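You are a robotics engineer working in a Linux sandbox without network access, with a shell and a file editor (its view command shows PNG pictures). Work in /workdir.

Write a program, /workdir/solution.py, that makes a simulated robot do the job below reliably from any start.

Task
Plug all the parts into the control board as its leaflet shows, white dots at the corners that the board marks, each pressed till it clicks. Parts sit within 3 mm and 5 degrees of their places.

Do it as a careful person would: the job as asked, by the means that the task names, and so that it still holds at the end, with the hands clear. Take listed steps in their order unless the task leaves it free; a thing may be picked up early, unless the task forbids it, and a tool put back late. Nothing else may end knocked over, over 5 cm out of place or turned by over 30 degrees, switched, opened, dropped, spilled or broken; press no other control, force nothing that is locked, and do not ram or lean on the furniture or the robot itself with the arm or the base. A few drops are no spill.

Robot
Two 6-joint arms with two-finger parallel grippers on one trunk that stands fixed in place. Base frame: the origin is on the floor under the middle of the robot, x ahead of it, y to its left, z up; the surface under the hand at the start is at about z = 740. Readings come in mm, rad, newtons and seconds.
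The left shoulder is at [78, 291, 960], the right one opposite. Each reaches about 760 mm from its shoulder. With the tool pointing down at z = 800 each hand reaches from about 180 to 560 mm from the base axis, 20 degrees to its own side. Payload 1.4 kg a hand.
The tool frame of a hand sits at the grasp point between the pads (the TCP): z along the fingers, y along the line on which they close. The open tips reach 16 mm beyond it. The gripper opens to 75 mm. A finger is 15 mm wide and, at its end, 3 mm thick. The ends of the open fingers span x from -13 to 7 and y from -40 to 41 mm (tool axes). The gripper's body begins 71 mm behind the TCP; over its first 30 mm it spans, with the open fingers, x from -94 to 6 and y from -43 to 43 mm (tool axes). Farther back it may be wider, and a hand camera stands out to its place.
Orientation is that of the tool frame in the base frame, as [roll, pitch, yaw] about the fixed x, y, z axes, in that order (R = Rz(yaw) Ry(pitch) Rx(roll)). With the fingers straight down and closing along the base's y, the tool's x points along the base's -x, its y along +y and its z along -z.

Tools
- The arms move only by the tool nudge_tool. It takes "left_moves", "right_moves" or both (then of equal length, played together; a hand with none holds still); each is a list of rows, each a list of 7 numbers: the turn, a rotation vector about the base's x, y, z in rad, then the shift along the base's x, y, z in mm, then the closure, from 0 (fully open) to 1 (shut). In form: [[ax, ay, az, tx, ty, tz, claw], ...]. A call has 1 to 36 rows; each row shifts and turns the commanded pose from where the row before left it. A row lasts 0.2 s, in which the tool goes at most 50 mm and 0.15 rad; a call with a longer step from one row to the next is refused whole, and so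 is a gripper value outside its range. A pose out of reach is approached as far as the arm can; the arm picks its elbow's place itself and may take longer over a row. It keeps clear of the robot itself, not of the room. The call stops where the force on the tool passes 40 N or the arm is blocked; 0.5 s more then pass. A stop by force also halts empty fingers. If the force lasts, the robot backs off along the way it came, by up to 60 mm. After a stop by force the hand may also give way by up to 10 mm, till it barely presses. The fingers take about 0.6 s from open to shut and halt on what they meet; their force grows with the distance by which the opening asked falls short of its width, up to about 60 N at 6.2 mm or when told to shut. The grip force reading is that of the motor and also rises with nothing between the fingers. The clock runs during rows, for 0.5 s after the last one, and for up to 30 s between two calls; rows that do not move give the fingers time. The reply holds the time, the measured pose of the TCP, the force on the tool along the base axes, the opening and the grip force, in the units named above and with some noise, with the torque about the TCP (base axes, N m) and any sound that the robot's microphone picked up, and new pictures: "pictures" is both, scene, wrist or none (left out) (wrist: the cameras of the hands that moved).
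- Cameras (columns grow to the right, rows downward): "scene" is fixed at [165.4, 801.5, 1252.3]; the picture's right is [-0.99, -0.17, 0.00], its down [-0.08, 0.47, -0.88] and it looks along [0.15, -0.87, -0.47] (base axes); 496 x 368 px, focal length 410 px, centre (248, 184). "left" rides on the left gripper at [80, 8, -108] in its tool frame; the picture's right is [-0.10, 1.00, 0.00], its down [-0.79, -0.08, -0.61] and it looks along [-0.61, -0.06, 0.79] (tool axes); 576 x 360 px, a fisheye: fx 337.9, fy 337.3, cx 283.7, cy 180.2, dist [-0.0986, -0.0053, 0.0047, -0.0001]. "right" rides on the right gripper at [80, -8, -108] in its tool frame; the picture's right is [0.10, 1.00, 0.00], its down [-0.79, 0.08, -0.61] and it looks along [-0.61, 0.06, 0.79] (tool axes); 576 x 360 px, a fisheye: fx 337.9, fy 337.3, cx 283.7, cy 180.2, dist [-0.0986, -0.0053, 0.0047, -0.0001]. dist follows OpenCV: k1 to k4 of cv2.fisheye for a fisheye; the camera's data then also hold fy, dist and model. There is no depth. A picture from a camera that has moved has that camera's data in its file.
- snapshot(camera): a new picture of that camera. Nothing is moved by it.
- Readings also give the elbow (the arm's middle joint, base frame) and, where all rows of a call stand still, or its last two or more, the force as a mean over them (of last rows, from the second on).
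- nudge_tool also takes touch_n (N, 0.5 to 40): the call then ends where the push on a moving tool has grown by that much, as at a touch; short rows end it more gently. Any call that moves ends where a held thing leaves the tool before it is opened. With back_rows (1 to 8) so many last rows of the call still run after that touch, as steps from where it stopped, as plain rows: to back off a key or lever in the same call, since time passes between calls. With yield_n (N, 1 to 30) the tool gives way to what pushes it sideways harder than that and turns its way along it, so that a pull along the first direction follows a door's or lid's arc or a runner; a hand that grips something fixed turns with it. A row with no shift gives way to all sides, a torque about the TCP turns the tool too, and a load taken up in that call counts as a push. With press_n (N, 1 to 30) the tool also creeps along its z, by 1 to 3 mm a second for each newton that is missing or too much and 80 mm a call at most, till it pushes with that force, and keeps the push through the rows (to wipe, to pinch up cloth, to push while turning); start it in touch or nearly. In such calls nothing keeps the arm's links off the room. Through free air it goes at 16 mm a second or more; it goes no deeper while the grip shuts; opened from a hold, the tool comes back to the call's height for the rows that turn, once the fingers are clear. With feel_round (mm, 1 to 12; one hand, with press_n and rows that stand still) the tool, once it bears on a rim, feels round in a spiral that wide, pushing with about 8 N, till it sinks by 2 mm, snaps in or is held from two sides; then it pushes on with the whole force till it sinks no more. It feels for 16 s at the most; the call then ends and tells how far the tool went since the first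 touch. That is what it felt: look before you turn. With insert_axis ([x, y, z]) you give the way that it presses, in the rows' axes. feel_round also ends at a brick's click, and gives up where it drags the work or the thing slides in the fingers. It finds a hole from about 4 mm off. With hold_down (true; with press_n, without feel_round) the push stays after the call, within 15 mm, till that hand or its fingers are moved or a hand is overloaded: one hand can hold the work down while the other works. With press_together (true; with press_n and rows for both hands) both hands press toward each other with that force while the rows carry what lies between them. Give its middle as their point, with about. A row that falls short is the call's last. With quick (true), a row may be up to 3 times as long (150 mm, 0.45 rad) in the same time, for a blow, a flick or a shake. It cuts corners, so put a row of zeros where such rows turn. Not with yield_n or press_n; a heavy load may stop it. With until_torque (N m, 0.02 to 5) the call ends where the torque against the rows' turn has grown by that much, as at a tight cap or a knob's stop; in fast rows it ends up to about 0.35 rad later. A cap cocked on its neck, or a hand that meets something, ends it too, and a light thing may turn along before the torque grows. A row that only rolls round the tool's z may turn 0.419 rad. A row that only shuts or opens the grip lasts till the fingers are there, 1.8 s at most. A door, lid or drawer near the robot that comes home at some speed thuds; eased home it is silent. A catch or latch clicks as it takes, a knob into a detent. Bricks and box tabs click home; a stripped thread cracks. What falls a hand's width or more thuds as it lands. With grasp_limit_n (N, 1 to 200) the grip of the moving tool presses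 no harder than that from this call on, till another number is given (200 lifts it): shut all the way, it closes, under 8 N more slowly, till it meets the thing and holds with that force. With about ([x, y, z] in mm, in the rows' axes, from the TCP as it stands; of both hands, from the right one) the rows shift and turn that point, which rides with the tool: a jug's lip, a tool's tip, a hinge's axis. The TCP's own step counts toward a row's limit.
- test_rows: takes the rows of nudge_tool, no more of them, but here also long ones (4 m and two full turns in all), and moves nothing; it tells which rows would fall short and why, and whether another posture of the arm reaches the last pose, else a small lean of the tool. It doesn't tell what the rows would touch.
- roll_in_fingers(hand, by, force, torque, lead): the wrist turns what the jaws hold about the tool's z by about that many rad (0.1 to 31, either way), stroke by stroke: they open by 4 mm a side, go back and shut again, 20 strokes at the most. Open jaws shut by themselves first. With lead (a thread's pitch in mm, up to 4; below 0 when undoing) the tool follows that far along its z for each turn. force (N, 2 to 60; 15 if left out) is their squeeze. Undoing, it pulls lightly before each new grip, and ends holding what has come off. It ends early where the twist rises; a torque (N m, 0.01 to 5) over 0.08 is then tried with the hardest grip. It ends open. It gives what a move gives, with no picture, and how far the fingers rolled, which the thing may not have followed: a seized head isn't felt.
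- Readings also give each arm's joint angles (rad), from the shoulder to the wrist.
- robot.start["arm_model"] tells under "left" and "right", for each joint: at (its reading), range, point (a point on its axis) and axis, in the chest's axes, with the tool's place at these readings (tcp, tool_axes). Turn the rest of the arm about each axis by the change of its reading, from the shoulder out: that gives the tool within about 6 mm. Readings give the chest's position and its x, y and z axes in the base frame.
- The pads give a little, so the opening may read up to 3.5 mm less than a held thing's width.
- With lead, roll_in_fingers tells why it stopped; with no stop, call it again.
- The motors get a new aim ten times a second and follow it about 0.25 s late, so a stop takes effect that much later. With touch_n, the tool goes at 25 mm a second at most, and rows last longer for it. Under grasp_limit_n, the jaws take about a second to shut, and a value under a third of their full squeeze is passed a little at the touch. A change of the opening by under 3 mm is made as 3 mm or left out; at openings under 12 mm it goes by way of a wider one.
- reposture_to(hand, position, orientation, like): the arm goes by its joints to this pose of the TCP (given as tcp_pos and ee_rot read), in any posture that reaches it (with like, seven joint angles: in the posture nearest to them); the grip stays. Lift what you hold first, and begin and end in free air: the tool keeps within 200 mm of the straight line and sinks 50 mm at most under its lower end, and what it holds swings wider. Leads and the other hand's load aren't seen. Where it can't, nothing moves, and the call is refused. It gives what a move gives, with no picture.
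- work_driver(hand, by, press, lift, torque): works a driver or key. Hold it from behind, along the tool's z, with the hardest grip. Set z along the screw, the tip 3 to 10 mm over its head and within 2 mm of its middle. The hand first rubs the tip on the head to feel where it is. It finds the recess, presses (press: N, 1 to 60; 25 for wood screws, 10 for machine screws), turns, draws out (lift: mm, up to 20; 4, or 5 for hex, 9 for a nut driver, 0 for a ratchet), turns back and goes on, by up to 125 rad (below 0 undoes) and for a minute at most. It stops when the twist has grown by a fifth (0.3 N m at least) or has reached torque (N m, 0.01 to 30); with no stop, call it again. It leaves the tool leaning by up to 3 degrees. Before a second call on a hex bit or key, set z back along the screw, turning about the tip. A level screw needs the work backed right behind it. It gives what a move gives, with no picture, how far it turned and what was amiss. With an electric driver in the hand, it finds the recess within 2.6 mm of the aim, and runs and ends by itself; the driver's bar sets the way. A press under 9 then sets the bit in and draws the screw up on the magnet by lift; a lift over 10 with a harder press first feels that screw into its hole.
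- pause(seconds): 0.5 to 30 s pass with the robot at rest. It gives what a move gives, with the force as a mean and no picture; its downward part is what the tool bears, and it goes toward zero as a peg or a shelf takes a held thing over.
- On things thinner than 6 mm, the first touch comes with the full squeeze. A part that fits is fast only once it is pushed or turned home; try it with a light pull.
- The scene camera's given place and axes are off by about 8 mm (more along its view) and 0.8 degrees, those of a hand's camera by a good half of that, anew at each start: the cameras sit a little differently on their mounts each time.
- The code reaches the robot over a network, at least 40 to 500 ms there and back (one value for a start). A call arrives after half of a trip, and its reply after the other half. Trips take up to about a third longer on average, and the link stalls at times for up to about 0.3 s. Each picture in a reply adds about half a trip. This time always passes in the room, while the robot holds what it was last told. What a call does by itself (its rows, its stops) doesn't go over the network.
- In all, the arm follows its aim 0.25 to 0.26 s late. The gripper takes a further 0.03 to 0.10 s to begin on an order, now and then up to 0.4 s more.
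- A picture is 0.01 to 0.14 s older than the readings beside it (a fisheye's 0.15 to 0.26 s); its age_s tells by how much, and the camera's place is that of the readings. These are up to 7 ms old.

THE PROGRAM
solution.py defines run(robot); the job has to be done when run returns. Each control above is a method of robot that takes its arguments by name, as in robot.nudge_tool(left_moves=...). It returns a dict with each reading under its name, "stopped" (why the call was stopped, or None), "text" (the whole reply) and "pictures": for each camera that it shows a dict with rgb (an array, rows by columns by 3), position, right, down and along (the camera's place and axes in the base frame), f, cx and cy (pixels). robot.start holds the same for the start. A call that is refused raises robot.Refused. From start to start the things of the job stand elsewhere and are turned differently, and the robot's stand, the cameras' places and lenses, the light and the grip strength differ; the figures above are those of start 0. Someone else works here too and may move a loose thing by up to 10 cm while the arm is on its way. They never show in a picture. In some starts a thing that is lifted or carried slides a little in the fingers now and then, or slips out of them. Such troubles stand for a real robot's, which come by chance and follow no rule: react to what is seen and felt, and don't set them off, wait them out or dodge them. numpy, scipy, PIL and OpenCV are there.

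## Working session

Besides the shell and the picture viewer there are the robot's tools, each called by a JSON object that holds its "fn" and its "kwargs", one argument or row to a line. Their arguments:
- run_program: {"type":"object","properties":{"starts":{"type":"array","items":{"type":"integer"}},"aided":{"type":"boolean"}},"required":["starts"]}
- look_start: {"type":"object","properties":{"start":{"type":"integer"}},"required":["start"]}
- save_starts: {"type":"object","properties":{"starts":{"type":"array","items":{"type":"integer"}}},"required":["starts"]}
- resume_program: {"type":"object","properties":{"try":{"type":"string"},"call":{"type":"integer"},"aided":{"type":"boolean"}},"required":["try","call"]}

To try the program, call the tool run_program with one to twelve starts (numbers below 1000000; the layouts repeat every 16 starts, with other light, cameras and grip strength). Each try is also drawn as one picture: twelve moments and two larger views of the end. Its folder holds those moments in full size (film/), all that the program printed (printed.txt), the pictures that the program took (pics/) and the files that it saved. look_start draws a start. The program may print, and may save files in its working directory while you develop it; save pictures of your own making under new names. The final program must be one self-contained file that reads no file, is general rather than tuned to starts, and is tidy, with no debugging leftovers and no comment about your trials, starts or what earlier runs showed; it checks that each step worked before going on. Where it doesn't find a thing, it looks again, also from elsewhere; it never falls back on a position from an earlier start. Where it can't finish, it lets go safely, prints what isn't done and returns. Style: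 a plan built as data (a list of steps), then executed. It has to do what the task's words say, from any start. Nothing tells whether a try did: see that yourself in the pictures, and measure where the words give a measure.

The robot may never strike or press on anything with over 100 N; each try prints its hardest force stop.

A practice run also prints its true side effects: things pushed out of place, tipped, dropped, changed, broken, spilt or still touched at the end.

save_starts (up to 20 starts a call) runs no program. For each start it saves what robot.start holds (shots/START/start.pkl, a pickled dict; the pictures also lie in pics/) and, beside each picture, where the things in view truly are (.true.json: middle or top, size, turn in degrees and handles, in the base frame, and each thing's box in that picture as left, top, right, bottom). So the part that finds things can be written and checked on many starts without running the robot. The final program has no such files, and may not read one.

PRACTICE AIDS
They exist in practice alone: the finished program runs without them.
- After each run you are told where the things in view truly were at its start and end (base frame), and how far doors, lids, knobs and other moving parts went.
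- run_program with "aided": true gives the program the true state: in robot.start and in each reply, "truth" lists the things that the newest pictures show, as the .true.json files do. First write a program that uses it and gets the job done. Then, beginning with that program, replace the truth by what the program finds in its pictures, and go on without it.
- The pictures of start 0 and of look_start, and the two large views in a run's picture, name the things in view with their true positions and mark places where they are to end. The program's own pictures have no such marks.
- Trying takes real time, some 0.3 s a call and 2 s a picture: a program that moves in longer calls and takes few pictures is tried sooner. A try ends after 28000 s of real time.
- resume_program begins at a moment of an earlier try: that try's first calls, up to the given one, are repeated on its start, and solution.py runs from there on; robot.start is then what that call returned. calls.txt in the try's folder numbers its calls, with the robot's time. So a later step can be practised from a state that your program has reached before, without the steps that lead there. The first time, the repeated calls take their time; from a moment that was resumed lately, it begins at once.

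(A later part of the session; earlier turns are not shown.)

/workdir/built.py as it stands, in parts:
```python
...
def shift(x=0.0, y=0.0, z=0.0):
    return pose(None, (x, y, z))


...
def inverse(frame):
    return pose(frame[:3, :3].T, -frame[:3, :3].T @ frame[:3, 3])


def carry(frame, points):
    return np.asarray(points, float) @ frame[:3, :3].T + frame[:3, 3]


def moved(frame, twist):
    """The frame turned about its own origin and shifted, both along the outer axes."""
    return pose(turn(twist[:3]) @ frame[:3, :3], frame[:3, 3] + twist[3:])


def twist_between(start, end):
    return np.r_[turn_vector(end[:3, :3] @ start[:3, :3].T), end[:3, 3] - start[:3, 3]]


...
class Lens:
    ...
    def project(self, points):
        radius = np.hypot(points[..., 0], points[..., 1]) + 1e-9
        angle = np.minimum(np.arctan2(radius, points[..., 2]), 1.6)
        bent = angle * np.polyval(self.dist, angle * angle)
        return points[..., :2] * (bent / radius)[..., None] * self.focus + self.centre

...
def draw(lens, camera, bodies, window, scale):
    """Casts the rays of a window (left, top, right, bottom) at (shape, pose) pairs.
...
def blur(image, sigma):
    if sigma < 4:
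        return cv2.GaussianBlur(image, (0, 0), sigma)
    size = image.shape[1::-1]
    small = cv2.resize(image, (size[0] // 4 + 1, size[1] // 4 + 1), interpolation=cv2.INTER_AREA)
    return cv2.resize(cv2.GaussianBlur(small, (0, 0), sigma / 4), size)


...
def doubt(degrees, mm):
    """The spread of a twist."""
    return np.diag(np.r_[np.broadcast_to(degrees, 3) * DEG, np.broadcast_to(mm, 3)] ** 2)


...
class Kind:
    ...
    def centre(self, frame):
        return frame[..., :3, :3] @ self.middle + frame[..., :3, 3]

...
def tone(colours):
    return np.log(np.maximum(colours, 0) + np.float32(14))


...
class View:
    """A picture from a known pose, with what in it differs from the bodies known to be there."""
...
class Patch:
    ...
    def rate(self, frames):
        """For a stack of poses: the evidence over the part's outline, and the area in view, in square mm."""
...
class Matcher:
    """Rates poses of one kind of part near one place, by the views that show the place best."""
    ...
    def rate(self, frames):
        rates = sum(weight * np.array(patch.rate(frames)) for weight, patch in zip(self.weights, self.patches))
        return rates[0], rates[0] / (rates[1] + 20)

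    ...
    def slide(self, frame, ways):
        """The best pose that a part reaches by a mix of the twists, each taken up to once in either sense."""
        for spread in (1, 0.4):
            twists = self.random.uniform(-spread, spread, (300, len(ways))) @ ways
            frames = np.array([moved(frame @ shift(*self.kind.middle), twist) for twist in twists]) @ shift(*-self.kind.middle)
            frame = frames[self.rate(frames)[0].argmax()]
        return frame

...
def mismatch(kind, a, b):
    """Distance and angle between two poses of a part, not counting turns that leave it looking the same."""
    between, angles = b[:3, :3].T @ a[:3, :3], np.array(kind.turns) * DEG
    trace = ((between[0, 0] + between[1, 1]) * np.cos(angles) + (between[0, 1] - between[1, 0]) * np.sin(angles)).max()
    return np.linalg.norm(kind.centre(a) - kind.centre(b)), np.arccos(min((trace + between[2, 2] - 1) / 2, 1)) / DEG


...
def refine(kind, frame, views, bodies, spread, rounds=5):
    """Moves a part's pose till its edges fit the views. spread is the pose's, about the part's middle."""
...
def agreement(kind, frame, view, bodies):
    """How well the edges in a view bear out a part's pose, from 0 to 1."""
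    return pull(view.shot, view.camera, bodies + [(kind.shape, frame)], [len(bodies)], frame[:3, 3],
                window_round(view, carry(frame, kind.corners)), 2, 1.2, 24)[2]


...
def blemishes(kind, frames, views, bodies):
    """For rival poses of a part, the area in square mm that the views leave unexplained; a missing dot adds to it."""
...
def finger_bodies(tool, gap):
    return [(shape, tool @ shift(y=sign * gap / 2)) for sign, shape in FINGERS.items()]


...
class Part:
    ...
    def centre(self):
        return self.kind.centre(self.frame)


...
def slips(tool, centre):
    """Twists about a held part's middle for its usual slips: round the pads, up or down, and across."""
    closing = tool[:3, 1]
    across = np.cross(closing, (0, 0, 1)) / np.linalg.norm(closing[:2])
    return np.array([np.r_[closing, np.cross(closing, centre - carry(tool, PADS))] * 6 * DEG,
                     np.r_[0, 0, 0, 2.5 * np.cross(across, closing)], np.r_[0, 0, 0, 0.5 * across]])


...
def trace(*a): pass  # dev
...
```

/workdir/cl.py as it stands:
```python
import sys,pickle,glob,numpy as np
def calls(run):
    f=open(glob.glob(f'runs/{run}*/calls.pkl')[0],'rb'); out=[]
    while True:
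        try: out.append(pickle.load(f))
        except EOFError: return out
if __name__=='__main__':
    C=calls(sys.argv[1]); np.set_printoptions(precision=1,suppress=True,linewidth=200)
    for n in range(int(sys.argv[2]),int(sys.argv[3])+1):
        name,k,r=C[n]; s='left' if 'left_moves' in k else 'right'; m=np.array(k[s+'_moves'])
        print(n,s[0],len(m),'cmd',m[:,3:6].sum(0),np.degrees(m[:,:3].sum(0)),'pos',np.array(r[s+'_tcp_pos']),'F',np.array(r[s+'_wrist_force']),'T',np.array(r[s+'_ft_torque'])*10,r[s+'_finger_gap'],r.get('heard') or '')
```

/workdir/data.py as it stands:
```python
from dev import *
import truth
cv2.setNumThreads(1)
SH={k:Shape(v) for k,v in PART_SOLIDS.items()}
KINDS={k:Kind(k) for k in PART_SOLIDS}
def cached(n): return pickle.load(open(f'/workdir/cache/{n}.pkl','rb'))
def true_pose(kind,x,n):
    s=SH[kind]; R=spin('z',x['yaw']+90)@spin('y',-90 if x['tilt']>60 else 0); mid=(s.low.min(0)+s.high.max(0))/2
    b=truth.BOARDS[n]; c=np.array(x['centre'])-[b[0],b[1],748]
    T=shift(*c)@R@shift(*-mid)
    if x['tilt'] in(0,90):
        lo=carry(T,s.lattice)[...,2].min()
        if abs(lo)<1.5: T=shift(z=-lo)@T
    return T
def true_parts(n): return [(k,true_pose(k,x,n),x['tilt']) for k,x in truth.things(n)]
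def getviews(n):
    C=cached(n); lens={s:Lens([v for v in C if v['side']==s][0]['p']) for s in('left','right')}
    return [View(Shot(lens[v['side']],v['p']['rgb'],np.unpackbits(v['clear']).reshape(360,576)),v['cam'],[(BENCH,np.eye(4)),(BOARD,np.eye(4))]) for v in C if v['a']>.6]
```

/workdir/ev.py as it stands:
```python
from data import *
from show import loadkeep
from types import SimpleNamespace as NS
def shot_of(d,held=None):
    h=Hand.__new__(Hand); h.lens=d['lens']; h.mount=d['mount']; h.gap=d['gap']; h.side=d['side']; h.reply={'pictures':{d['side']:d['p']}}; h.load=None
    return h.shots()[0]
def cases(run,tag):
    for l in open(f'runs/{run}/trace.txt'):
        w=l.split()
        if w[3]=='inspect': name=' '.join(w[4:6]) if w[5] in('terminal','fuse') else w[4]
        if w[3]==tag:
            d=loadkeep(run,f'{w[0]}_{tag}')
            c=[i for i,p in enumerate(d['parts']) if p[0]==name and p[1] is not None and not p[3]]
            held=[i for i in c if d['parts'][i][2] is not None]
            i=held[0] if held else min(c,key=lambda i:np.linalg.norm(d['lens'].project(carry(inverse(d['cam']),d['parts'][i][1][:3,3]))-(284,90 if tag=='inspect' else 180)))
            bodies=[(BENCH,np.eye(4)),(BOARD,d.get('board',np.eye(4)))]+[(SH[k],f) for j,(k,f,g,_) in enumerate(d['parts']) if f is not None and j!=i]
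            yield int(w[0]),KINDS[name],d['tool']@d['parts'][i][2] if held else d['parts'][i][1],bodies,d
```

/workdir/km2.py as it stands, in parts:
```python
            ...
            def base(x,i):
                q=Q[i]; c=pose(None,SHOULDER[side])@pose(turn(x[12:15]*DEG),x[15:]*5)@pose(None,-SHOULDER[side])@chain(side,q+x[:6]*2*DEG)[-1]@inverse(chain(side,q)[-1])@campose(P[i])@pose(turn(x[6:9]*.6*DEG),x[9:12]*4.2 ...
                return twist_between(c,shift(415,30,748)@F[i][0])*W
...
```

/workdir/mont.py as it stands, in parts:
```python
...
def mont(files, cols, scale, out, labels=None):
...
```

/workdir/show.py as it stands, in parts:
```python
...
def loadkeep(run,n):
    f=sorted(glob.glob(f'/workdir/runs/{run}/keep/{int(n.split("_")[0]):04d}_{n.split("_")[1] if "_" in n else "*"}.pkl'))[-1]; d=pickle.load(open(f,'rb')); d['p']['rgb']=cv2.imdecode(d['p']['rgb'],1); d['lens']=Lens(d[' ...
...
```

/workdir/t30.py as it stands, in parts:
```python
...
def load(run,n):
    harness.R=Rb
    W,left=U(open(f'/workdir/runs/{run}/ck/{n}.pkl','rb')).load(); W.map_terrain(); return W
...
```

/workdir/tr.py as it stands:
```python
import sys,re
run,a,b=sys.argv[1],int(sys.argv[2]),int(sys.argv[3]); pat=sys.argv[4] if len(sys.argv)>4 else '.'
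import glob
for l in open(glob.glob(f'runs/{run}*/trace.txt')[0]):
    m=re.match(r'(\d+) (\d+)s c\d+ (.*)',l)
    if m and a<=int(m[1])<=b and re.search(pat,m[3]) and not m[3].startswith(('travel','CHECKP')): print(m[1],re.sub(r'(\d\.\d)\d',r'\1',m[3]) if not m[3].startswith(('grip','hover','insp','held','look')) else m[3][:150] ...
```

View /workdir/v/a.png

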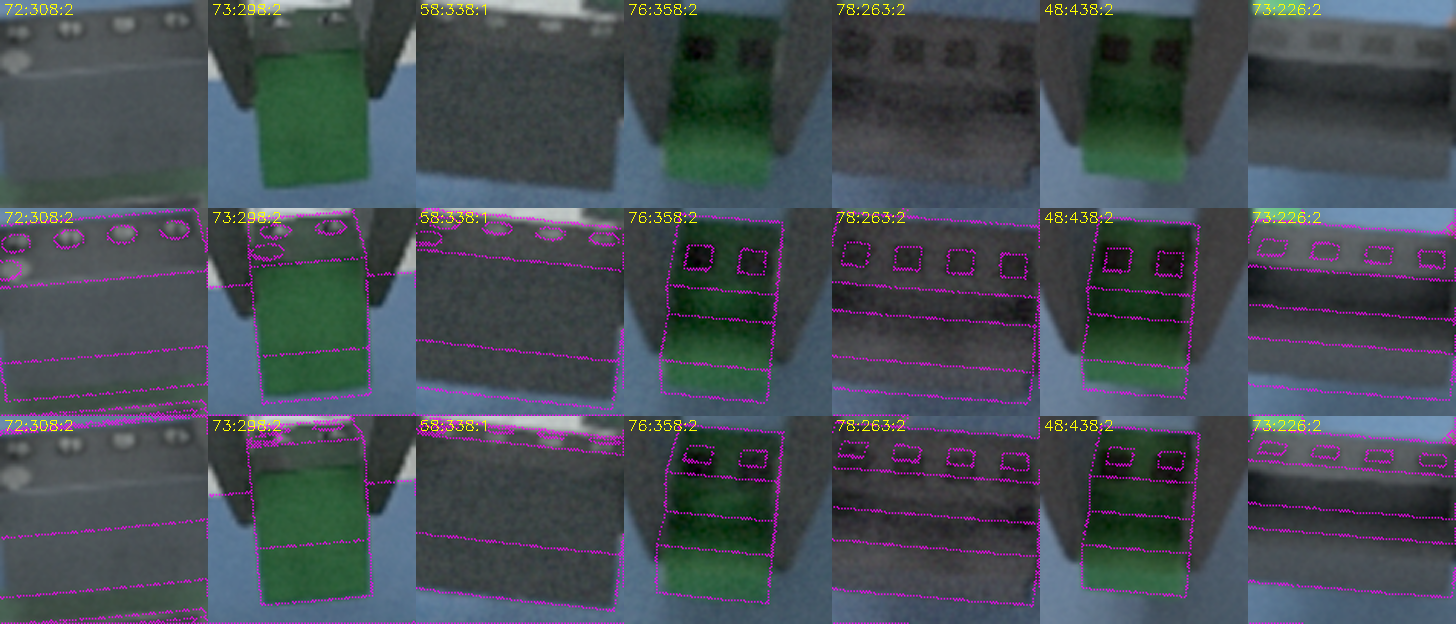

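```bash
cd /workdir; grep -l "slipped" runs/*/trace.txt; cat > t37.py <<'E'
"""image-based shift of the held part between the held picture and the first grip check"""
from ev import *
import sys,glob,pickle
def feats(rgb,mask):
    im=blur(tone(rgb.astype(np.float32)),1.0)
    gx,gy=cv2.Sobel(im,-1,1,0,scale=1/8),cv2.Sobel(im,-1,0,1,scale=1/8)
    a,b,c=(gx*gx).sum(2),(gy*gy).sum(2),(gx*gy).sum(2); n=a+b+0.03**2
    f=np.dstack([(a-b)/n,2*c/n])
    return f*mask[...,None]
out=[]
for r in sorted(glob.glob('runs/02[037]_*')+glob.glob('runs/03[24]_*')):
    run=r[5:]; H={}
    try: helds=list(cases(run,'held')); grips=list(cases(run,'grip'))
    except Exception as e: print(run,e); continue
    for i,(n,kind,frame,bodies,d) in enumerate(helds):
        g=[x for x in grips if x[0]>n and (i+1==len(helds) or x[0]<helds[i+1][0])]
        if not g or ('034_start73'==run and n>320): continue
        e=g[0][4]
        dr=draw(d['lens'],d['mount'],finger_bodies(np.eye(4),d['gap'])+[(kind.shape,inverse(d['tool'])@frame)],(0,0,576,360),1); body=dr.body[dr.face]
        clear=cv2.dilate(np.uint8((body==0)|(body==1)),np.ones((7,7)))==0
        m=(cv2.dilate(np.uint8(body==2),np.ones((9,9)))>0)&clear
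        if m.sum()<50: continue
        ys,xs=np.nonzero(m); y0,y1,x0,x1=ys.min(),ys.max()+1,xs.min(),xs.max()+1; R=25
        A=feats(d['p']['rgb'],m)[y0:y1,x0:x1].astype(np.float32); B=feats(e['p']['rgb'],clear)[y0-R:y1+R,x0-R:x1+R].astype(np.float32)
        s=cv2.matchTemplate(B,A,cv2.TM_CCORR)/(A**2).sum()
        _,mx,_,(cx,cy)=cv2.minMaxLoc(s)
        out.append((run,n,g[0][0],kind.name,cx-R,cy-R,mx,s[R,R]))
pickle.dump(out,open('t37.pkl','wb'))
D=np.array([np.hypot(o[4],o[5]) for o in out]); print(len(out),[(k,(D>k).sum()) for k in (0.5,1.5,2.5,4,8)])
for o in out:
    if np.hypot(o[4],o[5])>1.5: print(*[f'{x:.2f}' if isinstance(x,(float,np.floating)) else x for x in o])
E
time python3 t37.py
```

```text
runs/023_start30/trace.txt
020_start21 list index out of range
728 [(0.5, np.int64(92)), (1.5, np.int64(24)), (2.5, np.int64(18)), (4, np.int64(13)), (8, np.int64(10))]
020_start18 373 375 orange terminal 2 8 0.22 0.07
020_start18 410 412 green terminal -2 -21 0.15 0.11
020_start18 445 447 green terminal 0 6 0.19 0.04
020_start23 94 96 driver 2 2 0.35 0.30
020_start23 195 197 relay 0 -2 0.75 0.69
020_start23 278 281 orange terminal 0 -3 0.65 0.41
020_start23 368 370 green terminal 0 -2 0.65 0.46
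020_start23 381 383 green terminal 1 7 0.44 0.39
020_start24 318 321 green terminal 0 -2 0.58 0.35
023_start16 334 336 grey terminal 3 0 0.43 0.42
023_start29 56 58 driver 2 24 0.11 0.01
023_start30 227 229 driver 0 2 0.30 0.29
027_start25 222 224 grey terminal 0 -3 0.60 0.54
032_start51 119 121 driver 0 4 0.68 0.65
032_start51 149 152 driver 25 -4 0.09 0.01
032_start54 104 106 driver -1 -16 0.54 0.52
032_start54 461 463 orange terminal 2 -14 0.38 0.37
032_start58 61 63 receiver -8 17 0.36 0.27
032_start58 96 98 regulator -4 21 0.40 0.21
034_start72 530 532 green terminal -3 23 0.26 0.22
034_start76 54 56 driver -4 7 0.29 0.12
034_start76 152 154 regulator 2 -1 0.49 0.44
034_start77 363 365 green terminal 0 -2 0.50 0.49
034_start78 98 100 driver 0 -5 0.37 0.25
real	2m30.718s
user	3m33.843s
sys	0m3.406s
```

```bash
cd /workdir; grep -B6 -A3 slipped runs/023_start30/trace.txt | cut -c1-150; cat > sh4.py <<'E'
"""sh4.py run:held:grip ... same crop of both pictures"""
from ev import *
import sys,mont,os
H=int(os.environ.get("H",40)); A=[];B=[];L=[]
for a in sys.argv[1:]:
    run,m,k=a.split(':'); run=run.replace('_','_start'); d=loadkeep(run,m+'_held'); e=loadkeep(run,k+'_grip')
    name,_,g,_=[p for p in d['parts'] if p[2] is not None][0]
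    u=np.clip(d['lens'].project(carry(inverse(d['mount'])@g,KINDS[name].middle)).astype(int),H,[576-H,360-H])
    for X,q in ((A,d),(B,e)):
        c=q['p']['rgb'][u[1]-H:u[1]+H,u[0]-H:u[0]+H,::-1]; c=(255*(c/255)**.6).astype(np.uint8)
        X.append(np.ascontiguousarray(cv2.resize(c,None,fx=2,fy=2,interpolation=cv2.INTER_CUBIC)[::-1,::-1]))
    L.append(a[1:])
n=len(A)//2
mont.mont(A[:n]+B[:n]+A[n:]+B[n:],n,48/H,'v/a.png',L[:n]*2+L[n:]*2)
E
H=45 python3 sh4.py 020_18:373:375 020_18:410:412 020_18:445:447 023_29:56:58 032_51:149:152 032_58:96:98 034_76:54:56 034_78:98:100 020_23:278:281 020_23:381:383 032_58:61:63 034_72:530:532 027_25:222:224 034_77:29:31
```

```text
209 516s c117 pressed 32 -14.88 False [0.70 0.60 29.40]
210 518s c117 after [0.17 -2.20 -0.32 8.18 -2.49 -5.68]
211 519s c117 miss r True 0 [0.03 -0.43 0.28 -0.40 -0.04 0.03] [-0.01 -1.40 -2.41 3.80 -0.00 -0.01]
211 519s c117 pulled [0.25 -2.50 -0.32 9.00 -1.97 15.94]
211 519s c117 travel right 2 14.43
212 521s c117 miss r False 3 [-0.18 -0.39 0.31 0.02 0.22 -0.03] [0.35 1.09 -3.12 4.44 0.72 -0.02]
212 521s c117 TROUBLE the part slipped out of the fingers
213 523s c117 miss r True 0 [-0.01 -0.26 -0.59 -0.17 -0.12 0.06] [-0.02 -0.79 -6.46 7.26 -0.00 -0.02]
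213 523s c122 travel right 6 0.00
214 532s c122 miss r False 3 [0.14 0.39 -0.68 0.38 0.06 -0.35] [26.63 3.06 4.35 -25.92 -1.97 -23.97]
```

View /workdir/v/a.png

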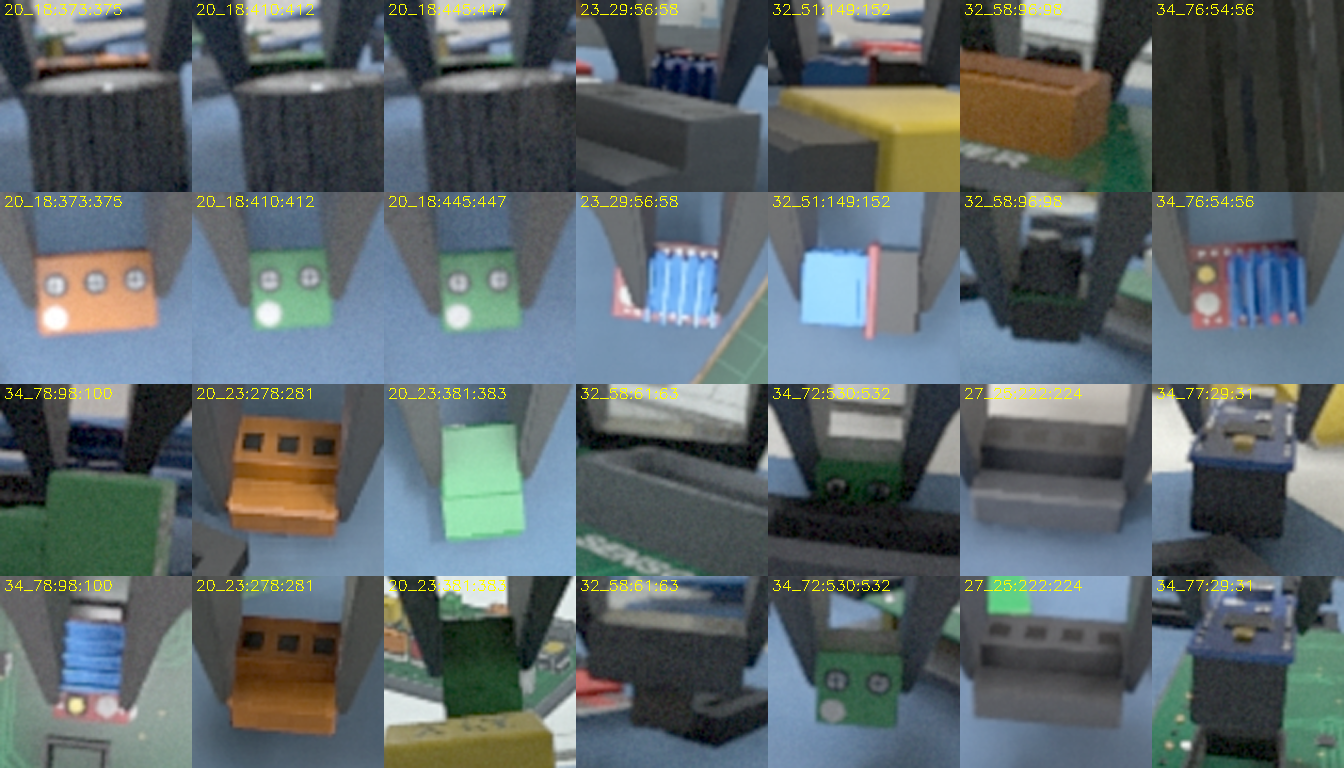

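```bash
cd /workdir; cat > t38.py <<'E'
"""hypotheses of check_grip, on real first checks and with faked slides"""
from ev import *
import sys,glob,pickle
cv2.setNumThreads(1)
TW=np.repeat([DEG,1],3); out=[]; rng=np.random.default_rng(int(sys.argv[1]))
for r in sorted(glob.glob('runs/03[24]_*'))[int(sys.argv[1])::2]:
    run=r[5:]; helds=[int(l.split()[0]) for l in open(r+'/trace.txt') if l.split()[3]=='held']; last=-1
    for n,kind,frame,bodies,d in cases(run,'grip'):
        h=max(x for x in helds if x<n)
        if h==last or run=='034_start73' and n>320: continue
        last=h; tool=d['tool']; view=View(shot_of(d),d['cam'],bodies)
        for fake in (0,1):
            ways=slips(tool,kind.centre(frame)); f=frame
            if fake:
                truth=frames[0]; a=rng.choice([0,1])*rng.uniform(-20,20); s=rng.uniform(2,6)
                w=ways[1]*np.sign(ways[1][5])
                f=moved(truth@shift(*kind.middle),ways[0]*a/6+w*s/2.5)@shift(*-kind.middle)
            firm=refine(kind,f,[view],bodies,doubt(0.4,0.12),3)
            ways,matcher=slips(tool,kind.centre(firm)),Matcher(kind,[view],kind.centre(firm))
            starts=[f,matcher.slide(firm,4.5*ways) if matcher.views else firm]
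            frames=[firm,refine(kind,firm,[view],bodies,doubt(0.4,0.5),4)]+[refine(kind,s_,[view],bodies,ways.T@ways+doubt(0.4,0.15),7) for s_ in starts]
            ref=truth if fake else frame
            out.append(dict(run=run,n=n,kind=kind.name,fake=fake,edges=[agreement(kind,x,view,bodies) for x in frames],flaws=blemishes(kind,frames,[view],bodies),
                col=matcher.rate(np.array(frames))[1] if matcher.views else np.zeros(4),err=[(np.linalg.norm(x[:3,3]-ref[:3,3]),mismatch(kind,x,ref)[1]) for x in frames],
                move=[mismatch(kind,x,f) for x in frames],tw=[twist_between(ref@shift(*kind.middle),x@shift(*kind.middle))/TW for x in frames]))
pickle.dump(out,open(f't38_{sys.argv[1]}.pkl','wb'))
E
export OMP_NUM_THREADS=1 OPENBLAS_NUM_THREADS=1; (time python3 t38.py 0) 2>&1 | tail -4 & python3 t38.py 1; wait
```

```text
real	4m58.059s
user	4m45.749s
sys	0m7.182s
```

```bash
cd /workdir; cat > t39.py <<'E'
import pickle,numpy as np
O=pickle.load(open('t38_0.pkl','rb'))+pickle.load(open('t38_1.pkl','rb'))
for o in O:
    for k in('edges','flaws','err','move','col'): o[k]=np.array(o[k])
real=[o for o in O if not o['fake']]; fake=[o for o in O if o['fake']]
def old(o):
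    e,f=o['edges'],o['flaws']
    return max([0]+[k for k in(2,3) if e[k]>max(e[0]+.08,.5) and f[k]<f[0]-(6 if e[k]>.72 else 16)],key=e.__getitem__)
def rule(de,df,emin,base=(.05,5),pm=0):
    def g(o):
        e,f=o['edges'],o['flaws']
        b=1 if e[1]>e[0]+base[0] and f[1]<f[0]-base[1] else 0
        eb,fb=max(e[:2]),min(f[:2])
        c=[k for k in(2,3) if e[k]>max(eb+de,emin) and f[k]<fb-df]
        return min(c,key=lambda k:f[k]-100*e[k]+pm*(o['move'][k][0]*2+o['move'][k][1])) if c else b
    return g
def rate(name,g):
    r=np.array([o['err'][g(o)] for o in real]); f=np.array([o['err'][g(o)] for o in fake]); doubt=np.array([o['edges'][g(o)]<=.3 for o in fake]); d0=sum(o['edges'][g(o)]<=.3 for o in real)
    good=(f[:,0]<2.5)&(f[:,1]<7)
    print(name,'real: moved>2.5mm/7deg',((r[:,0]>2.5)|(r[:,1]>7)).sum(),'/',len(r),'shift',sum(g(o)==1 for o in real),'unsure',d0,'| fake good',good.mean().round(2),'flagged',(doubt&~good).mean().round(2),'bad',(~good&~doubt).mean().round(2))
if __name__=='__main__':
    rate('old',old); rate('none',lambda o:0)
    for de,df,em in((.08,10,.5),(.12,15,.6),(.15,20,.6),(.2,20,.6),(.2,30,.6),(.25,30,.6),(.15,30,.65),(.1,40,.6)):
        for pm in(0,1): rate(f'{de} {df} {em} {pm}',rule(de,df,em,pm=pm))
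    print(np.percentile([o['edges'][0] for o in real],[1,3,5,10,25,50]),np.percentile([max(o['edges'][:2]) for o in real],[1,3,5,10,25,50]),np.percentile([max(o['edges'][:2]) for o in fake],[10,25,50,75,90]))
    g=rule(.12,15,.6,pm=1)
    for o in real:
        if g(o)>1: print(o['run'],o['n'],o['kind'],g(o),o['edges'].round(2),o['flaws'].round(),o['move'][g(o)].round(1))
E
python3 t39.py
```

```text
old real: moved>2.5mm/7deg 21 / 321 shift 0 unsure 0 | fake good 0.45 flagged 0.02 bad 0.53
none real: moved>2.5mm/7deg 0 / 321 shift 0 unsure 1 | fake good 0.08 flagged 0.32 bad 0.6
0.08 10 0.5 0 real: moved>2.5mm/7deg 15 / 321 shift 12 unsure 0 | fake good 0.4 flagged 0.02 bad 0.58
0.08 10 0.5 1 real: moved>2.5mm/7deg 15 / 321 shift 12 unsure 0 | fake good 0.42 flagged 0.02 bad 0.56
0.12 15 0.6 0 real: moved>2.5mm/7deg 8 / 321 shift 12 unsure 0 | fake good 0.36 flagged 0.03 bad 0.6
0.12 15 0.6 1 real: moved>2.5mm/7deg 8 / 321 shift 12 unsure 0 | fake good 0.38 flagged 0.03 bad 0.59
0.15 20 0.6 0 real: moved>2.5mm/7deg 5 / 321 shift 13 unsure 0 | fake good 0.34 flagged 0.04 bad 0.62
0.15 20 0.6 1 real: moved>2.5mm/7deg 5 / 321 shift 13 unsure 0 | fake good 0.35 flagged 0.04 bad 0.61
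0.2 20 0.6 0 real: moved>2.5mm/7deg 4 / 321 shift 14 unsure 0 | fake good 0.33 flagged 0.04 bad 0.63
0.2 20 0.6 1 real: moved>2.5mm/7deg 4 / 321 shift 14 unsure 0 | fake good 0.34 flagged 0.04 bad 0.62
0.2 30 0.6 0 real: moved>2.5mm/7deg 4 / 321 shift 14 unsure 0 | fake good 0.33 flagged 0.04 bad 0.63
0.2 30 0.6 1 real: moved>2.5mm/7deg 4 / 321 shift 14 unsure 0 | fake good 0.34 flagged 0.04 bad 0.62
0.25 30 0.6 0 real: moved>2.5mm/7deg 2 / 321 shift 16 unsure 0 | fake good 0.32 flagged 0.04 bad 0.64
0.25 30 0.6 1 real: moved>2.5mm/7deg 2 / 321 shift 16 unsure 0 | fake good 0.33 flagged 0.04 bad 0.63
0.15 30 0.65 0 real: moved>2.5mm/7deg 4 / 321 shift 14 unsure 0 | fake good 0.33 flagged 0.05 bad 0.62
0.15 30 0.65 1 real: moved>2.5mm/7deg 4 / 321 shift 14 unsure 0 | fake good 0.33 flagged 0.05 bad 0.62
0.1 40 0.6 0 real: moved>2.5mm/7deg 3 / 321 shift 14 unsure 0 | fake good 0.35 flagged 0.04 bad 0.61
0.1 40 0.6 1 real: moved>2.5mm/7deg 3 / 321 shift 14 unsure 0 | fake good 0.36 flagged 0.04 bad 0.6
[0.31599341 0.45036847 0.50491267 0.58112913 0.68264955 0.77834606] [0.36228021 0.52485981 0.55060279 0.61127096 0.70592964 0.7863847 ] [0.25694811 0.38831839 0.57833189 0.74970627 0.83379728]
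032_start48 438 green terminal 3 [0.6  0.64 0.76 0.76] [205. 204. 184. 177.] [ 1.5 14.8]
032_start54 40 green terminal 2 [0.31 0.28 0.88 0.92] [178. 182. 154. 189.] [0.6 5.2]
032_start59 68 driver 3 [0.56 0.61 0.85 0.85] [214. 175. 103. 102.] [ 3.7 14.1]
034_start73 226 grey terminal 3 [0.57 0.64 0.84 0.86] [366. 358. 311. 305.] [2.2 9.4]
034_start77 31 processor 3 [0.31 0.3  0.47 0.8 ] [445. 405. 389. 241.] [4.8 0.6]
032_start51 90 driver 3 [0.34 0.34 0.5  0.68] [146. 146. 116. 115.] [ 3.5 17.4]
032_start51 121 driver 2 [0.64 0.71 0.87 0.65] [167. 164. 130. 190.] [1.9 6. ]
032_start58 467 green terminal 3 [0.62 0.61 0.72 0.76] [181. 180. 155. 151.] [ 3.4 16.6]
032_start58 509 green terminal 3 [0.37 0.76 0.84 0.92] [200. 176. 164. 153.] [ 1.6 21. ]
034_start78 168 regulator 3 [0.26 0.71 0.79 0.84] [117.  87.  79.  66.] [ 1.4 10.6]
```

```bash
cd /workdir; cat > t40.py <<'E'
import glob,collections
C=collections.Counter()
for f in sorted(glob.glob('runs/02[37]_*/trace.txt')+glob.glob('runs/03[2-9]_*/trace.txt')):
    seq=[]; name=''
    def end(ok):
        global seq
        if seq:
            C[len(seq),ok]+=1
            if len(seq)>1 or not ok: print(f[5:16].replace('start',''),n0,name,ok,' | '.join(seq))
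        seq=[]
    for l in open(f):
        w=l.replace('[',' ').replace(']',' ').split()
        if len(w)<4 or '034_start73' in f and int(w[0])>326: continue
        if w[3]=='PLAN': end(False); k=w[5] in('fuse','terminal'); name=w[4][:4]+(w[5][0] if k else ' ')+f' p{float(w[10+k]):.0f}'; n0=w[0]; cur=''
        if w[3]=='leaned': cur=f'{float(w[9]):.0f}'
        if w[3]=='pressed': cur+='!' if w[6]=='True' else '.'
        if w[3]=='after': seq.append(cur+f'{float(w[9]):.0f}')
        if w[3]=='pulled' and float(w[9])<15: seq[-1]+=f' STUCK{float(w[9]):.0f}'
        if w[3]=='DONE': end(True)
print(sorted(C.items()))
E
python3 t40.py | cut -c1-170
```

```text
023_16 145 regu  p10 True 7..8 | 5.!-1
023_16 340 greyt p55 False 7..9 | 7..9 | 7..9 | 7..9 | 7..9 | 7..9 | 7..9 | 7..9 | 7..9 | 7..9
023_16 461 greyt p55 False 7..9 | 7..9 | 6..9 | 7..9 | 7..9 | 7..9 | 7..9 | 7..9 | 7..9 | 7..9
023_28 21 proc  p0 True 7..8 | 1.!-1
023_28 187 rela  p55 True 7..9 | 6.!1
023_28 267 greyt p5 True 7..8 | 3.!-0
023_28 353 greet p-0 True 8..8 | 7..8 | 1.!0
023_28 414 greet p5 True 7..8 | 3.!0
023_29 181 rela  p0 True 5.....-1 STUCK2 | 6.!-0
023_29 244 rela  p-0 True 7..8 | 6.!0
023_29 550 knob  p45 True 10..11 | 10..11 | 10..11 | 10..11 | 10..11 | 10..11 | 5.!1
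023_30 25 proc  p20 False 6..6 | 6..6 | 6..7 | 6..7 | 6..7 | 6..7 | 6..6 | 6..7 | 7..7 | 6..7
023_30 190 driv  p-5 False 0.....-6
023_30 605 oranf p55 True 7..8 | 6.!0
023_31 370 greet p-5 True 7..8 | 0.!-0
023_31 521 knob  p0 True 10..10 | 10..11 | 1.!0
027_19 60 driv  p15 True 7..8 | 4.!0
027_19 286 orant p-15 True 7..8 | 2.!1
027_19 323 greet p30 True 7..8 | 1.!1
027_22 115 regu  p20 True 9..10 | 9..10 | 9..10 | 7.!1
027_25 122 regu  p20 True 7..8 | 5.!-0
027_25 359 redf p55 True 8..9 | 7.!-0
027_25 466 knob  p40 True 9..13 | 4.!1
027_27 201 rela  p50 True 6..7 | 6..!1
032_48 21 proc  p20 False 3.....1 | 3.....2
032_48 146 driv  p35 True 7..8 | 3.!0
032_48 372 greyt p25 True 7..8 | 1.!0
032_51 296 greyt p-10 True 8..9 | 5..2 | 7..8 | 7..8 | 9..10 | 7..9 | 7..8 | 5..1
032_54 154 regu  p20 False 10..11 | 10..10 | 9..10 | 9..10 | 10..10 | 9..10 | 10..10 | 7..7 | 8..10 | 9..10
032_58 319 greyt p30 False 7..9 | 8..10 | 8..9 | 5.....4 | 7..9 | 4.....3
032_59 318 greyt p30 True 7..8 | 4.!1
032_59 488 greet p-25 False 0.....1 | 2.....2
032_59 535 greet p-25 False 2.....4 | -4.....-3 STUCK9
032_59 582 greet p-25 False -4.....-2 STUCK15 | 1.....5 | -3.....-3
032_59 648 greet p-25 False -0.....1 STUCK15 | -5.....-5
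034_72 21 proc  p-0 True 7..6 | 6..6 | 0.....0 | 6..7 | 7..7 | 2.!-1
034_72 302 greyt p20 False 10..12 | 4.....4 STUCK13 | 4.....5 | 4.....5 | 4.....5 | 4.....5 | 2.....3
034_73 117 regu  p45 True 7..9 | 6.!0
034_76 100 driv  p5 True 7..9 | 0.!-0
034_77 262 greyt p-5 True 7..8 | 4!0
034_78 21 proc  p-15 False 3.....-2 | 1.....-2
[((1, False), 1), ((1, True), 238), ((2, False), 5), ((2, True), 22), ((3, False), 1), ((3, True), 2), ((4, True), 1), ((6, False), 1), ((6, True), 1), ((7, False), 1), (
```

```bash
cd /workdir; for a in "032_start48 21 66" "034_start78 21 60" "034_start72 21 80"; do echo == $a; python3 tr.py $a "PLAN|held|grip|leaned|pressed|after|pulled" | cut -c1-150 | head -24; done
```

```text
== 032_start48 21 66
21 PLAN processor right True 3.3 x 20.0 20.0 0 [0.0 -3.1 26.8] [127.1 -70.6 9.4]
28 held True 0.82 0.85 [-0.04 -0.18 -0.07 0.33 0.28 0.01]
30 grip 0 [0.80 0.81 0.81] [278.09 277.57 279.26 413.04] 0.00 [0.00 -0.40 0.10 -0.10 -0.10] [0.20 -0.40 0.00 0.20 -0.40] [0.60 -0.60 -0.00 1.10 -1.00]
34 leaned [0.0 0.6 0.1 -1.1 0.0 3.0]
36 pressed 14 -0.7 False [-0.6 0.6 8.2]
38 pressed 21 -2.5 False [0.8 0.4 18.1]
40 pressed 27 -5.4 False [-1.7 0.7 22.8]
42 pressed 32 -10.5 False [0.3 1.3 27.7]
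44 pressed 32 -10.8 False [-0.3 0.5 29.8]
45 after [0.1 0.4 0.1 -0.9 0.1 1.0]
46 pulled [0.6 -0.1 0.1 1.8 1.9 23.8]
47 grip 0 [0.79 0.80 0.81] [289.12 288.96 290.08 419.07] 0.00 [0.10 -0.30 0.10 0.00 0.00] [0.20 -0.30 0.00 0.30 -0.30] [0.70 -0.50 0.00 1.20 -0.90]
50 leaned [-0.0 0.0 0.2 -0.8 0.4 2.7]
52 pressed 14 -0.5 False [0.4 0.9 10.2]
54 pressed 21 -2.4 False [0.6 2.5 18.7]
56 pressed 27 -5.2 False [-0.5 -0.1 23.7]
58 pressed 32 -9.0 False [0.0 1.2 28.1]
60 pressed 32 -10.2 False [-0.7 0.1 28.9]
61 after [-0.0 -0.2 0.5 -2.5 2.7 1.7]
62 pulled [0.0 -0.5 0.5 -0.8 1.9 22.5]
64 grip 0 [0.87 0.87 0.46] [275.43 275.70 466.03 422.23] 0.00 [-0.00 -0.20 0.00 0.10 0.00] [0.30 -0.70 0.70 0.50 -0.50] [-11.30 21.20 -0.70 -0.00 -10.
== 034_start78 21 60
21 PLAN processor right True 2.6 x -15.0 -15.0 0 [0.0 -1.6 27.0] [110.4 19.4 9.4]
25 held True 0.69 0.83 [-0.11 -0.00 0.33 0.11 -0.64 0.01]
27 grip 0 [0.78 0.80 0.80] [390.60 383.55 380.83 515.40] 0.00 [-0.20 -0.10 -0.00 -0.00 0.00] [-1.50 -0.10 -0.00 0.00 1.40] [-1.10 -0.20 -0.20 0.50 2.9
30 leaned [-0.8 0.3 -0.1 -1.2 -1.7 3.4]
32 pressed 14 -3.1 False [1.1 0.8 11.0]
34 pressed 21 -5.6 False [1.4 1.7 16.2]
36 pressed 27 -8.3 False [-0.2 0.6 23.7]
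38 pressed 32 -12.2 False [0.1 0.5 26.7]
40 pressed 32 -13.1 False [-0.3 0.1 28.8]
41 after [-1.1 0.1 0.1 -1.3 -0.2 -1.8]
42 pulled [-0.8 -0.2 0.1 0.3 1.0 18.3]
43 grip 0 [0.76 0.78 0.79] [361.60 356.86 354.60 500.43] 0.00 [-0.20 -0.00 0.00 -0.00 0.00] [-1.30 -0.00 -0.00 -0.10 0.90] [-1.60 -0.10 -0.10 0.10 1.6
46 leaned [-0.7 0.2 -0.1 -0.5 -2.2 1.0]
48 pressed 14 -3.5 False [0.6 1.2 8.8]
50 pressed 21 -6.0 False [0.9 0.4 15.7]
52 pressed 27 -8.8 False [0.0 0.8 23.3]
54 pressed 32 -12.3 False [0.7 0.9 27.2]
56 pressed 32 -13.4 False [-0.5 0.4 29.6]
57 after [-1.0 0.1 0.0 -0.6 -0.8 -2.3]
58 pulled [-0.7 -0.1 0.0 1.6 0.1 18.1]
60 grip 0 [0.85 0.86 0.86] [278.70 268.59 267.77 390.88] 0.00 [-0.20 -0.40 0.00 0.10 0.10] [-0.30 -1.40 -0.30 0.00 1.80] [-0.40 -1.40 -0.30 0.00 2.00]
== 034_start72 21 80
21 PLAN processor left True 2.5 y -0.0 -0.0 0 [0.0 0.0 26.9] [111.8 159.4 9.4]
28 held True 0.79 0.80 [-0.18 0.03 -0.24 -0.09 -0.03 0.02]
30 grip 0 [0.83 0.85 0.85] [455.60 431.44 431.81 621.18] 0.00 [-0.00 -0.90 0.10 -0.10 0.20] [0.00 -2.50 -1.00 -0.00 2.30] [0.00 -1.20 -2.60 -0.00 4.40
34 leaned [0.3 0.3 -0.0 -0.5 1.8 7.0]
36 pressed 14 5.3 False [-1.7 0.8 10.8]
38 pressed 21 2.8 False [0.1 0.0 18.8]
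39 after [0.1 0.1 0.1 0.5 2.2 6.4]
40 pulled [0.3 0.6 0.1 0.1 2.7 24.2]
41 grip 0 [0.81 0.82 0.82] [421.16 408.15 406.10 575.18] 0.00 [-0.30 0.20 0.10 -0.00 0.20] [-0.20 2.10 -1.40 -0.00 2.50] [-0.40 2.80 -2.30 0.00 3.80]
47 leaned [-0.1 0.4 -0.0 -0.2 0.3 5.7]
49 pressed 14 4.2 False [1.4 -0.4 12.7]
51 pressed 21 2.5 False [1.9 -0.7 18.7]
52 after [-0.3 0.4 0.1 0.5 1.2 6.2]
53 pulled [-0.4 0.4 0.1 0.5 1.4 23.8]
54 grip 0 [0.80 0.82 0.82] [442.24 423.89 423.35 591.94] 0.00 [-0.10 0.60 0.10 -0.00 0.10] [-0.10 3.80 -1.90 0.10 2.90] [-0.10 3.90 -2.00 0.10 3.10]
59 leaned [-0.1 0.0 -0.0 3.2 -0.0 0.1]
61 pressed 14 -2.2 False [-0.1 -0.4 12.6]
63 pressed 21 -3.4 False [0.7 -0.3 20.5]
65 pressed 27 -5.6 False [0.7 1.1 25.3]
67 pressed 32 -7.1 False [0.2 -1.1 29.7]
69 pressed 32 -8.0 False [0.8 -0.6 31.1]
70 after [-0.4 -0.5 -0.1 3.0 -0.2 0.2]
71 pulled [-0.3 -0.1 -0.1 1.4 0.7 17.6]
72 grip 0 [0.82 0.84 0.84] [416.01 399.90 399.02 569.92] 0.00 [-0.20 0.30 -0.00 -0.00 0.10] [-0.10 2.80 -1.80 0.00 2.60] [-0.20 3.10 -2.20 0.00 3.10]
```

```bash
cd /workdir; sed -i "s/        name,k,r=C\[n\]; s=/        name,k,r=C[n]\n        if name!='nudge_tool': continue\n        s=/" cl.py; python3 cl.py 034_start73 320 328 | cut -c1-170; cat > t41.py <<'E'
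import glob,numpy as np
from cl import calls
R=[]
for f in sorted(glob.glob('runs/02[37]_*/trace.txt')+glob.glob('runs/03[2-9]_*/trace.txt')):
    C=calls(f.split('/')[1])
    for l in open(f):
        w=l.replace('[',' ').replace(']',' ').split()
        if len(w)<4 or '034_start73' in f and int(w[0])>326: continue
        if w[3]=='after': a=float(w[9])
        if w[3]=='pulled':
            name,k,r=C[int(w[0])]; s='left' if 'left_moves' in k else 'right'
            R.append((round(float(w[9])-a,1),round(a),r[s+'_wrist_force'][2],f[5:16].replace('start','')+':'+w[0]))
R.sort(); print(len(R),*R[:16],sep='\n'); print(np.percentile([r[0] for r in R],[10,25,50,75,90]),np.percentile([r[2] for r in R],[5,10,25,50,75,90]))
E
python3 t41.py
```

```text
320 l 8 cmd [-147.5   92.1 -116.9] [18.2 33.1 -2.2] pos [496.3  12.3 798.2] F [0.2 0.9 2.2] T [ 0.3  1.  -0.1] 14.0 
322 l 8 cmd [-147.6   92.3 -117. ] [18.2 33.2 -2.2] pos [495.6  12.7 797.6] F [0.1 1.  1.8] T [0.8 1.6 0.1] 14.0 
323 l 4 cmd [ 8.  -3.6 12.4] [-0.9 -2.1  0.5] pos [497.4  12.6 799.5] F [-1.4  1.3  2.5] T [0.1 1.  0.2] 14.0 
324 l 4 cmd [ 5.1 -2.5 37.6] [-0.8 -1.4  0.3] pos [494.3  14.2 802.2] F [ 3.1 -1.7 -5.6] T [-0.5  0.1  1.9] 14.0 
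325 l 8 cmd [ -2.1   4.7 -28. ] [ 2.8  1.1 -0.6] pos [489.1  17.9 800.6] F [-2.1 -1.3  3.4] T [-0.8  2.5  5.3] 14.0 
326 l 6 cmd [-1.7  0.5 52.3] [-1.3  0.9  1.3] pos [480.9  23.2 804.8] F [  2.   -1.4 -10.7] T [-0.5  0.   6. ] 14.0 
327 l 12 cmd [-166.6   20.2  -39.9] [  2.3   9.2 -45.2] pos [331.7  41.5 810.6] F [ 0.3 -0.5  1. ] T [-0.6 -0.3  4.7] 14.0 thud, thud, thud
328 l 9 cmd [ -8.4   2.  -40.6] [-2.9 -3.1 -1.5] pos [332.6  42.6 798.2] F [-7.9  9.  23.4] T [2.2 3.  6. ] 14.0 
116
(1.7, 3, -5.6, '034_73:324')
(2.8, -1, -9.5, '023_29:204')
(9.6, 4, -1.2, '034_72:337')
(10.3, 12, -2.2, '034_72:320')
(11.4, 5, -1.4, '034_72:354')
(11.6, -3, -1.8, '032_59:576')
(12.8, 5, -2.3, '034_72:408')
(12.8, 5, -1.2, '034_72:371')
(13.8, 3, -2.1, '034_72:427')
(14.1, 5, -2.1, '034_72:390')
(14.2, 1, -1.4, '032_59:673')
(14.2, 4, -1.7, '032_58:377')
(14.8, 9, -1.5, '034_76:116')
(15.0, 3, -2.3, '032_58:403')
(15.2, 1, -2.0, '032_59:510')
(16.0, 4, -1.1, '032_59:558')
[14.5  18.   19.25 20.4  21.25] [-2.6  -2.45 -2.1  -1.7  -1.4  -1.1 ]
```

```bash
cd /workdir; for a in "034_start76 138 152" "034_start78 394 408"; do echo == $a; python3 tr.py $a "PLAN|held|inspect|hover|TROUBLE|SEARCH|gone|found" | cut -c1-130 ; done;  python3 tr.py 034_start76 0 21 "found reg"; python3 tr.py 034_start78 0 21 "found red"; for r in runs/02[037]_* runs/032_*; do grep -E "SEARCH .* 1$" -A14 $r/trace.txt | grep -E "SEARCH|found" | cut -d' ' -f1,4-12 | head -4 | tr '\n' ';' | sed "s|^|${r:5} |"; echo; done | grep . | cut -c1-260
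```

```text
== 034_start76 138 152
142 inspect regulator -0.54 0.04 [11.70 179.29] True
142 SEARCH regulator 1
146 found regulator [0.5 [-152.5 84.0 9.9] [-0.0 0.0 1.0]]
148 inspect regulator 0.61 0.87 [0.65 1.08] True
148 PLAN regulator right True 3.0 x -4.9 -5.0 0 [0.0 -1.4 27.1] [-152.5 83.5 9.5]
149 hover 0.62 0.87 [-0.00 -0.00 -0.29 -0.05 0.03 0.00]
152 held True 0.83 0.85 [-0.17 -0.16 0.05 0.34 -0.15 -0.00]
== 034_start78 394 408
396 inspect red fuse 0.57 0.88 [0.64 1.74] True
396 PLAN red fuse left False 6.7 y -4.9 -5.0 0 [14.3 0.0 17.7] [-137.2 85.6 4.4]
398 hover -0.75 0.03 [0.00 -0.00 0.23 -0.12 -0.21 0.01]
398 TROUBLE the part is no longer there
402 inspect red fuse -0.79 0.06 [1.88 3.75] True
402 SEARCH red fuse 1
405 found red fuse [0.5 [-117.3 7.9 4.1] [-1.0 0.0 0.0]]
406 inspect red fuse 0.59 0.84 [0.39 4.23] True
406 PLAN red fuse right False 6.8 y 4.9 5.0 0 [14.3 0.0 17.7] [-117.4 8.1 4.4]
407 hover 0.49 0.83 [-0.01 0.00 -0.26 0.03 0.00 -0.01]
20 found regulator [0.5 [-134.4 254.9 10.1] [0.0 0.0 1.0]]
20 found red fuse [0.6 [-137.3 85.6 3.8] [1.0 0.0 0.0]]
020_start18 21 SEARCH processor 1;24 found processor [0.40 [182.58 274.48 1.04] [1.00 0.01 0.10]];302 SEARCH relay 1;305 found relay [0.48 [-190.69 292.63 3.64] [0.90 0.43 -0.02]];
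020_start21 78 SEARCH driver 1;81 found driver [0.43 [-74.17 194.31 8.76] [0.99 0.00 -0.15]];363 SEARCH red fuse 1;367 found red fuse [0.66 [-133.35 8.70 4.29] [1.00 -0.01;
020_start23 60 SEARCH driver 1;64 found driver [0.51 [-106.10 23.27 8.37] [0.99 0.01 -0.17]];
020_start24 153 SEARCH receiver 1;156 found receiver [0.46 [-117.86 -20.57 11.84] [0.04 -0.01 1.00]];
023_start30 249 SEARCH driver 1;252 found driver [0.37 [-21.44 27.18 26.69] [-0.03 -0.87 -0.50]];600 SEARCH orange fuse 1;604 found orange fuse [0.71 [-140.57 209.77 3.66] [1.00 -0.01;
027_start22 272 SEARCH orange terminal 1;276 found orange terminal [0.44 [177.00 -244.97 2.09] [0.94 -0.01;276 SEARCH orange terminal 2;429 SEARCH red fuse 1;
027_start25 76 SEARCH driver 1;79 found driver [0.43 [18.81 144.92 8.50] [1.00 0.01 0.01]];
027_start26 107 SEARCH driver 1;110 found driver [0.26 [-110.83 -124.11 6.61] [0.88 0.39 -0.27]];110 SEARCH driver 2;
027_start27 293 SEARCH orange terminal 1;296 found orange terminal [0.50 [174.38 -275.70 2.53] [0.92 0.02;296 SEARCH orange terminal 2;
032_start48 326 SEARCH grey terminal 1;329 found grey terminal [0.61 [-139.85 -234.53 13.97] [-0.05 1.00;
032_start54 27 SEARCH orange terminal 1;30 found orange terminal [0.37 [171.95 -243.04 -0.52] [1.00 -0.01;287 SEARCH regulator 1;291 found regulator [0.15 [41.26 -271.20 8.15] [-0.19 -0.98 -0.01]];
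032_start59 133 SEARCH regulator 1;137 found regulator [0.32 [-170.52 320.45 7.43] [0.31 0.82 -0.49]];
```

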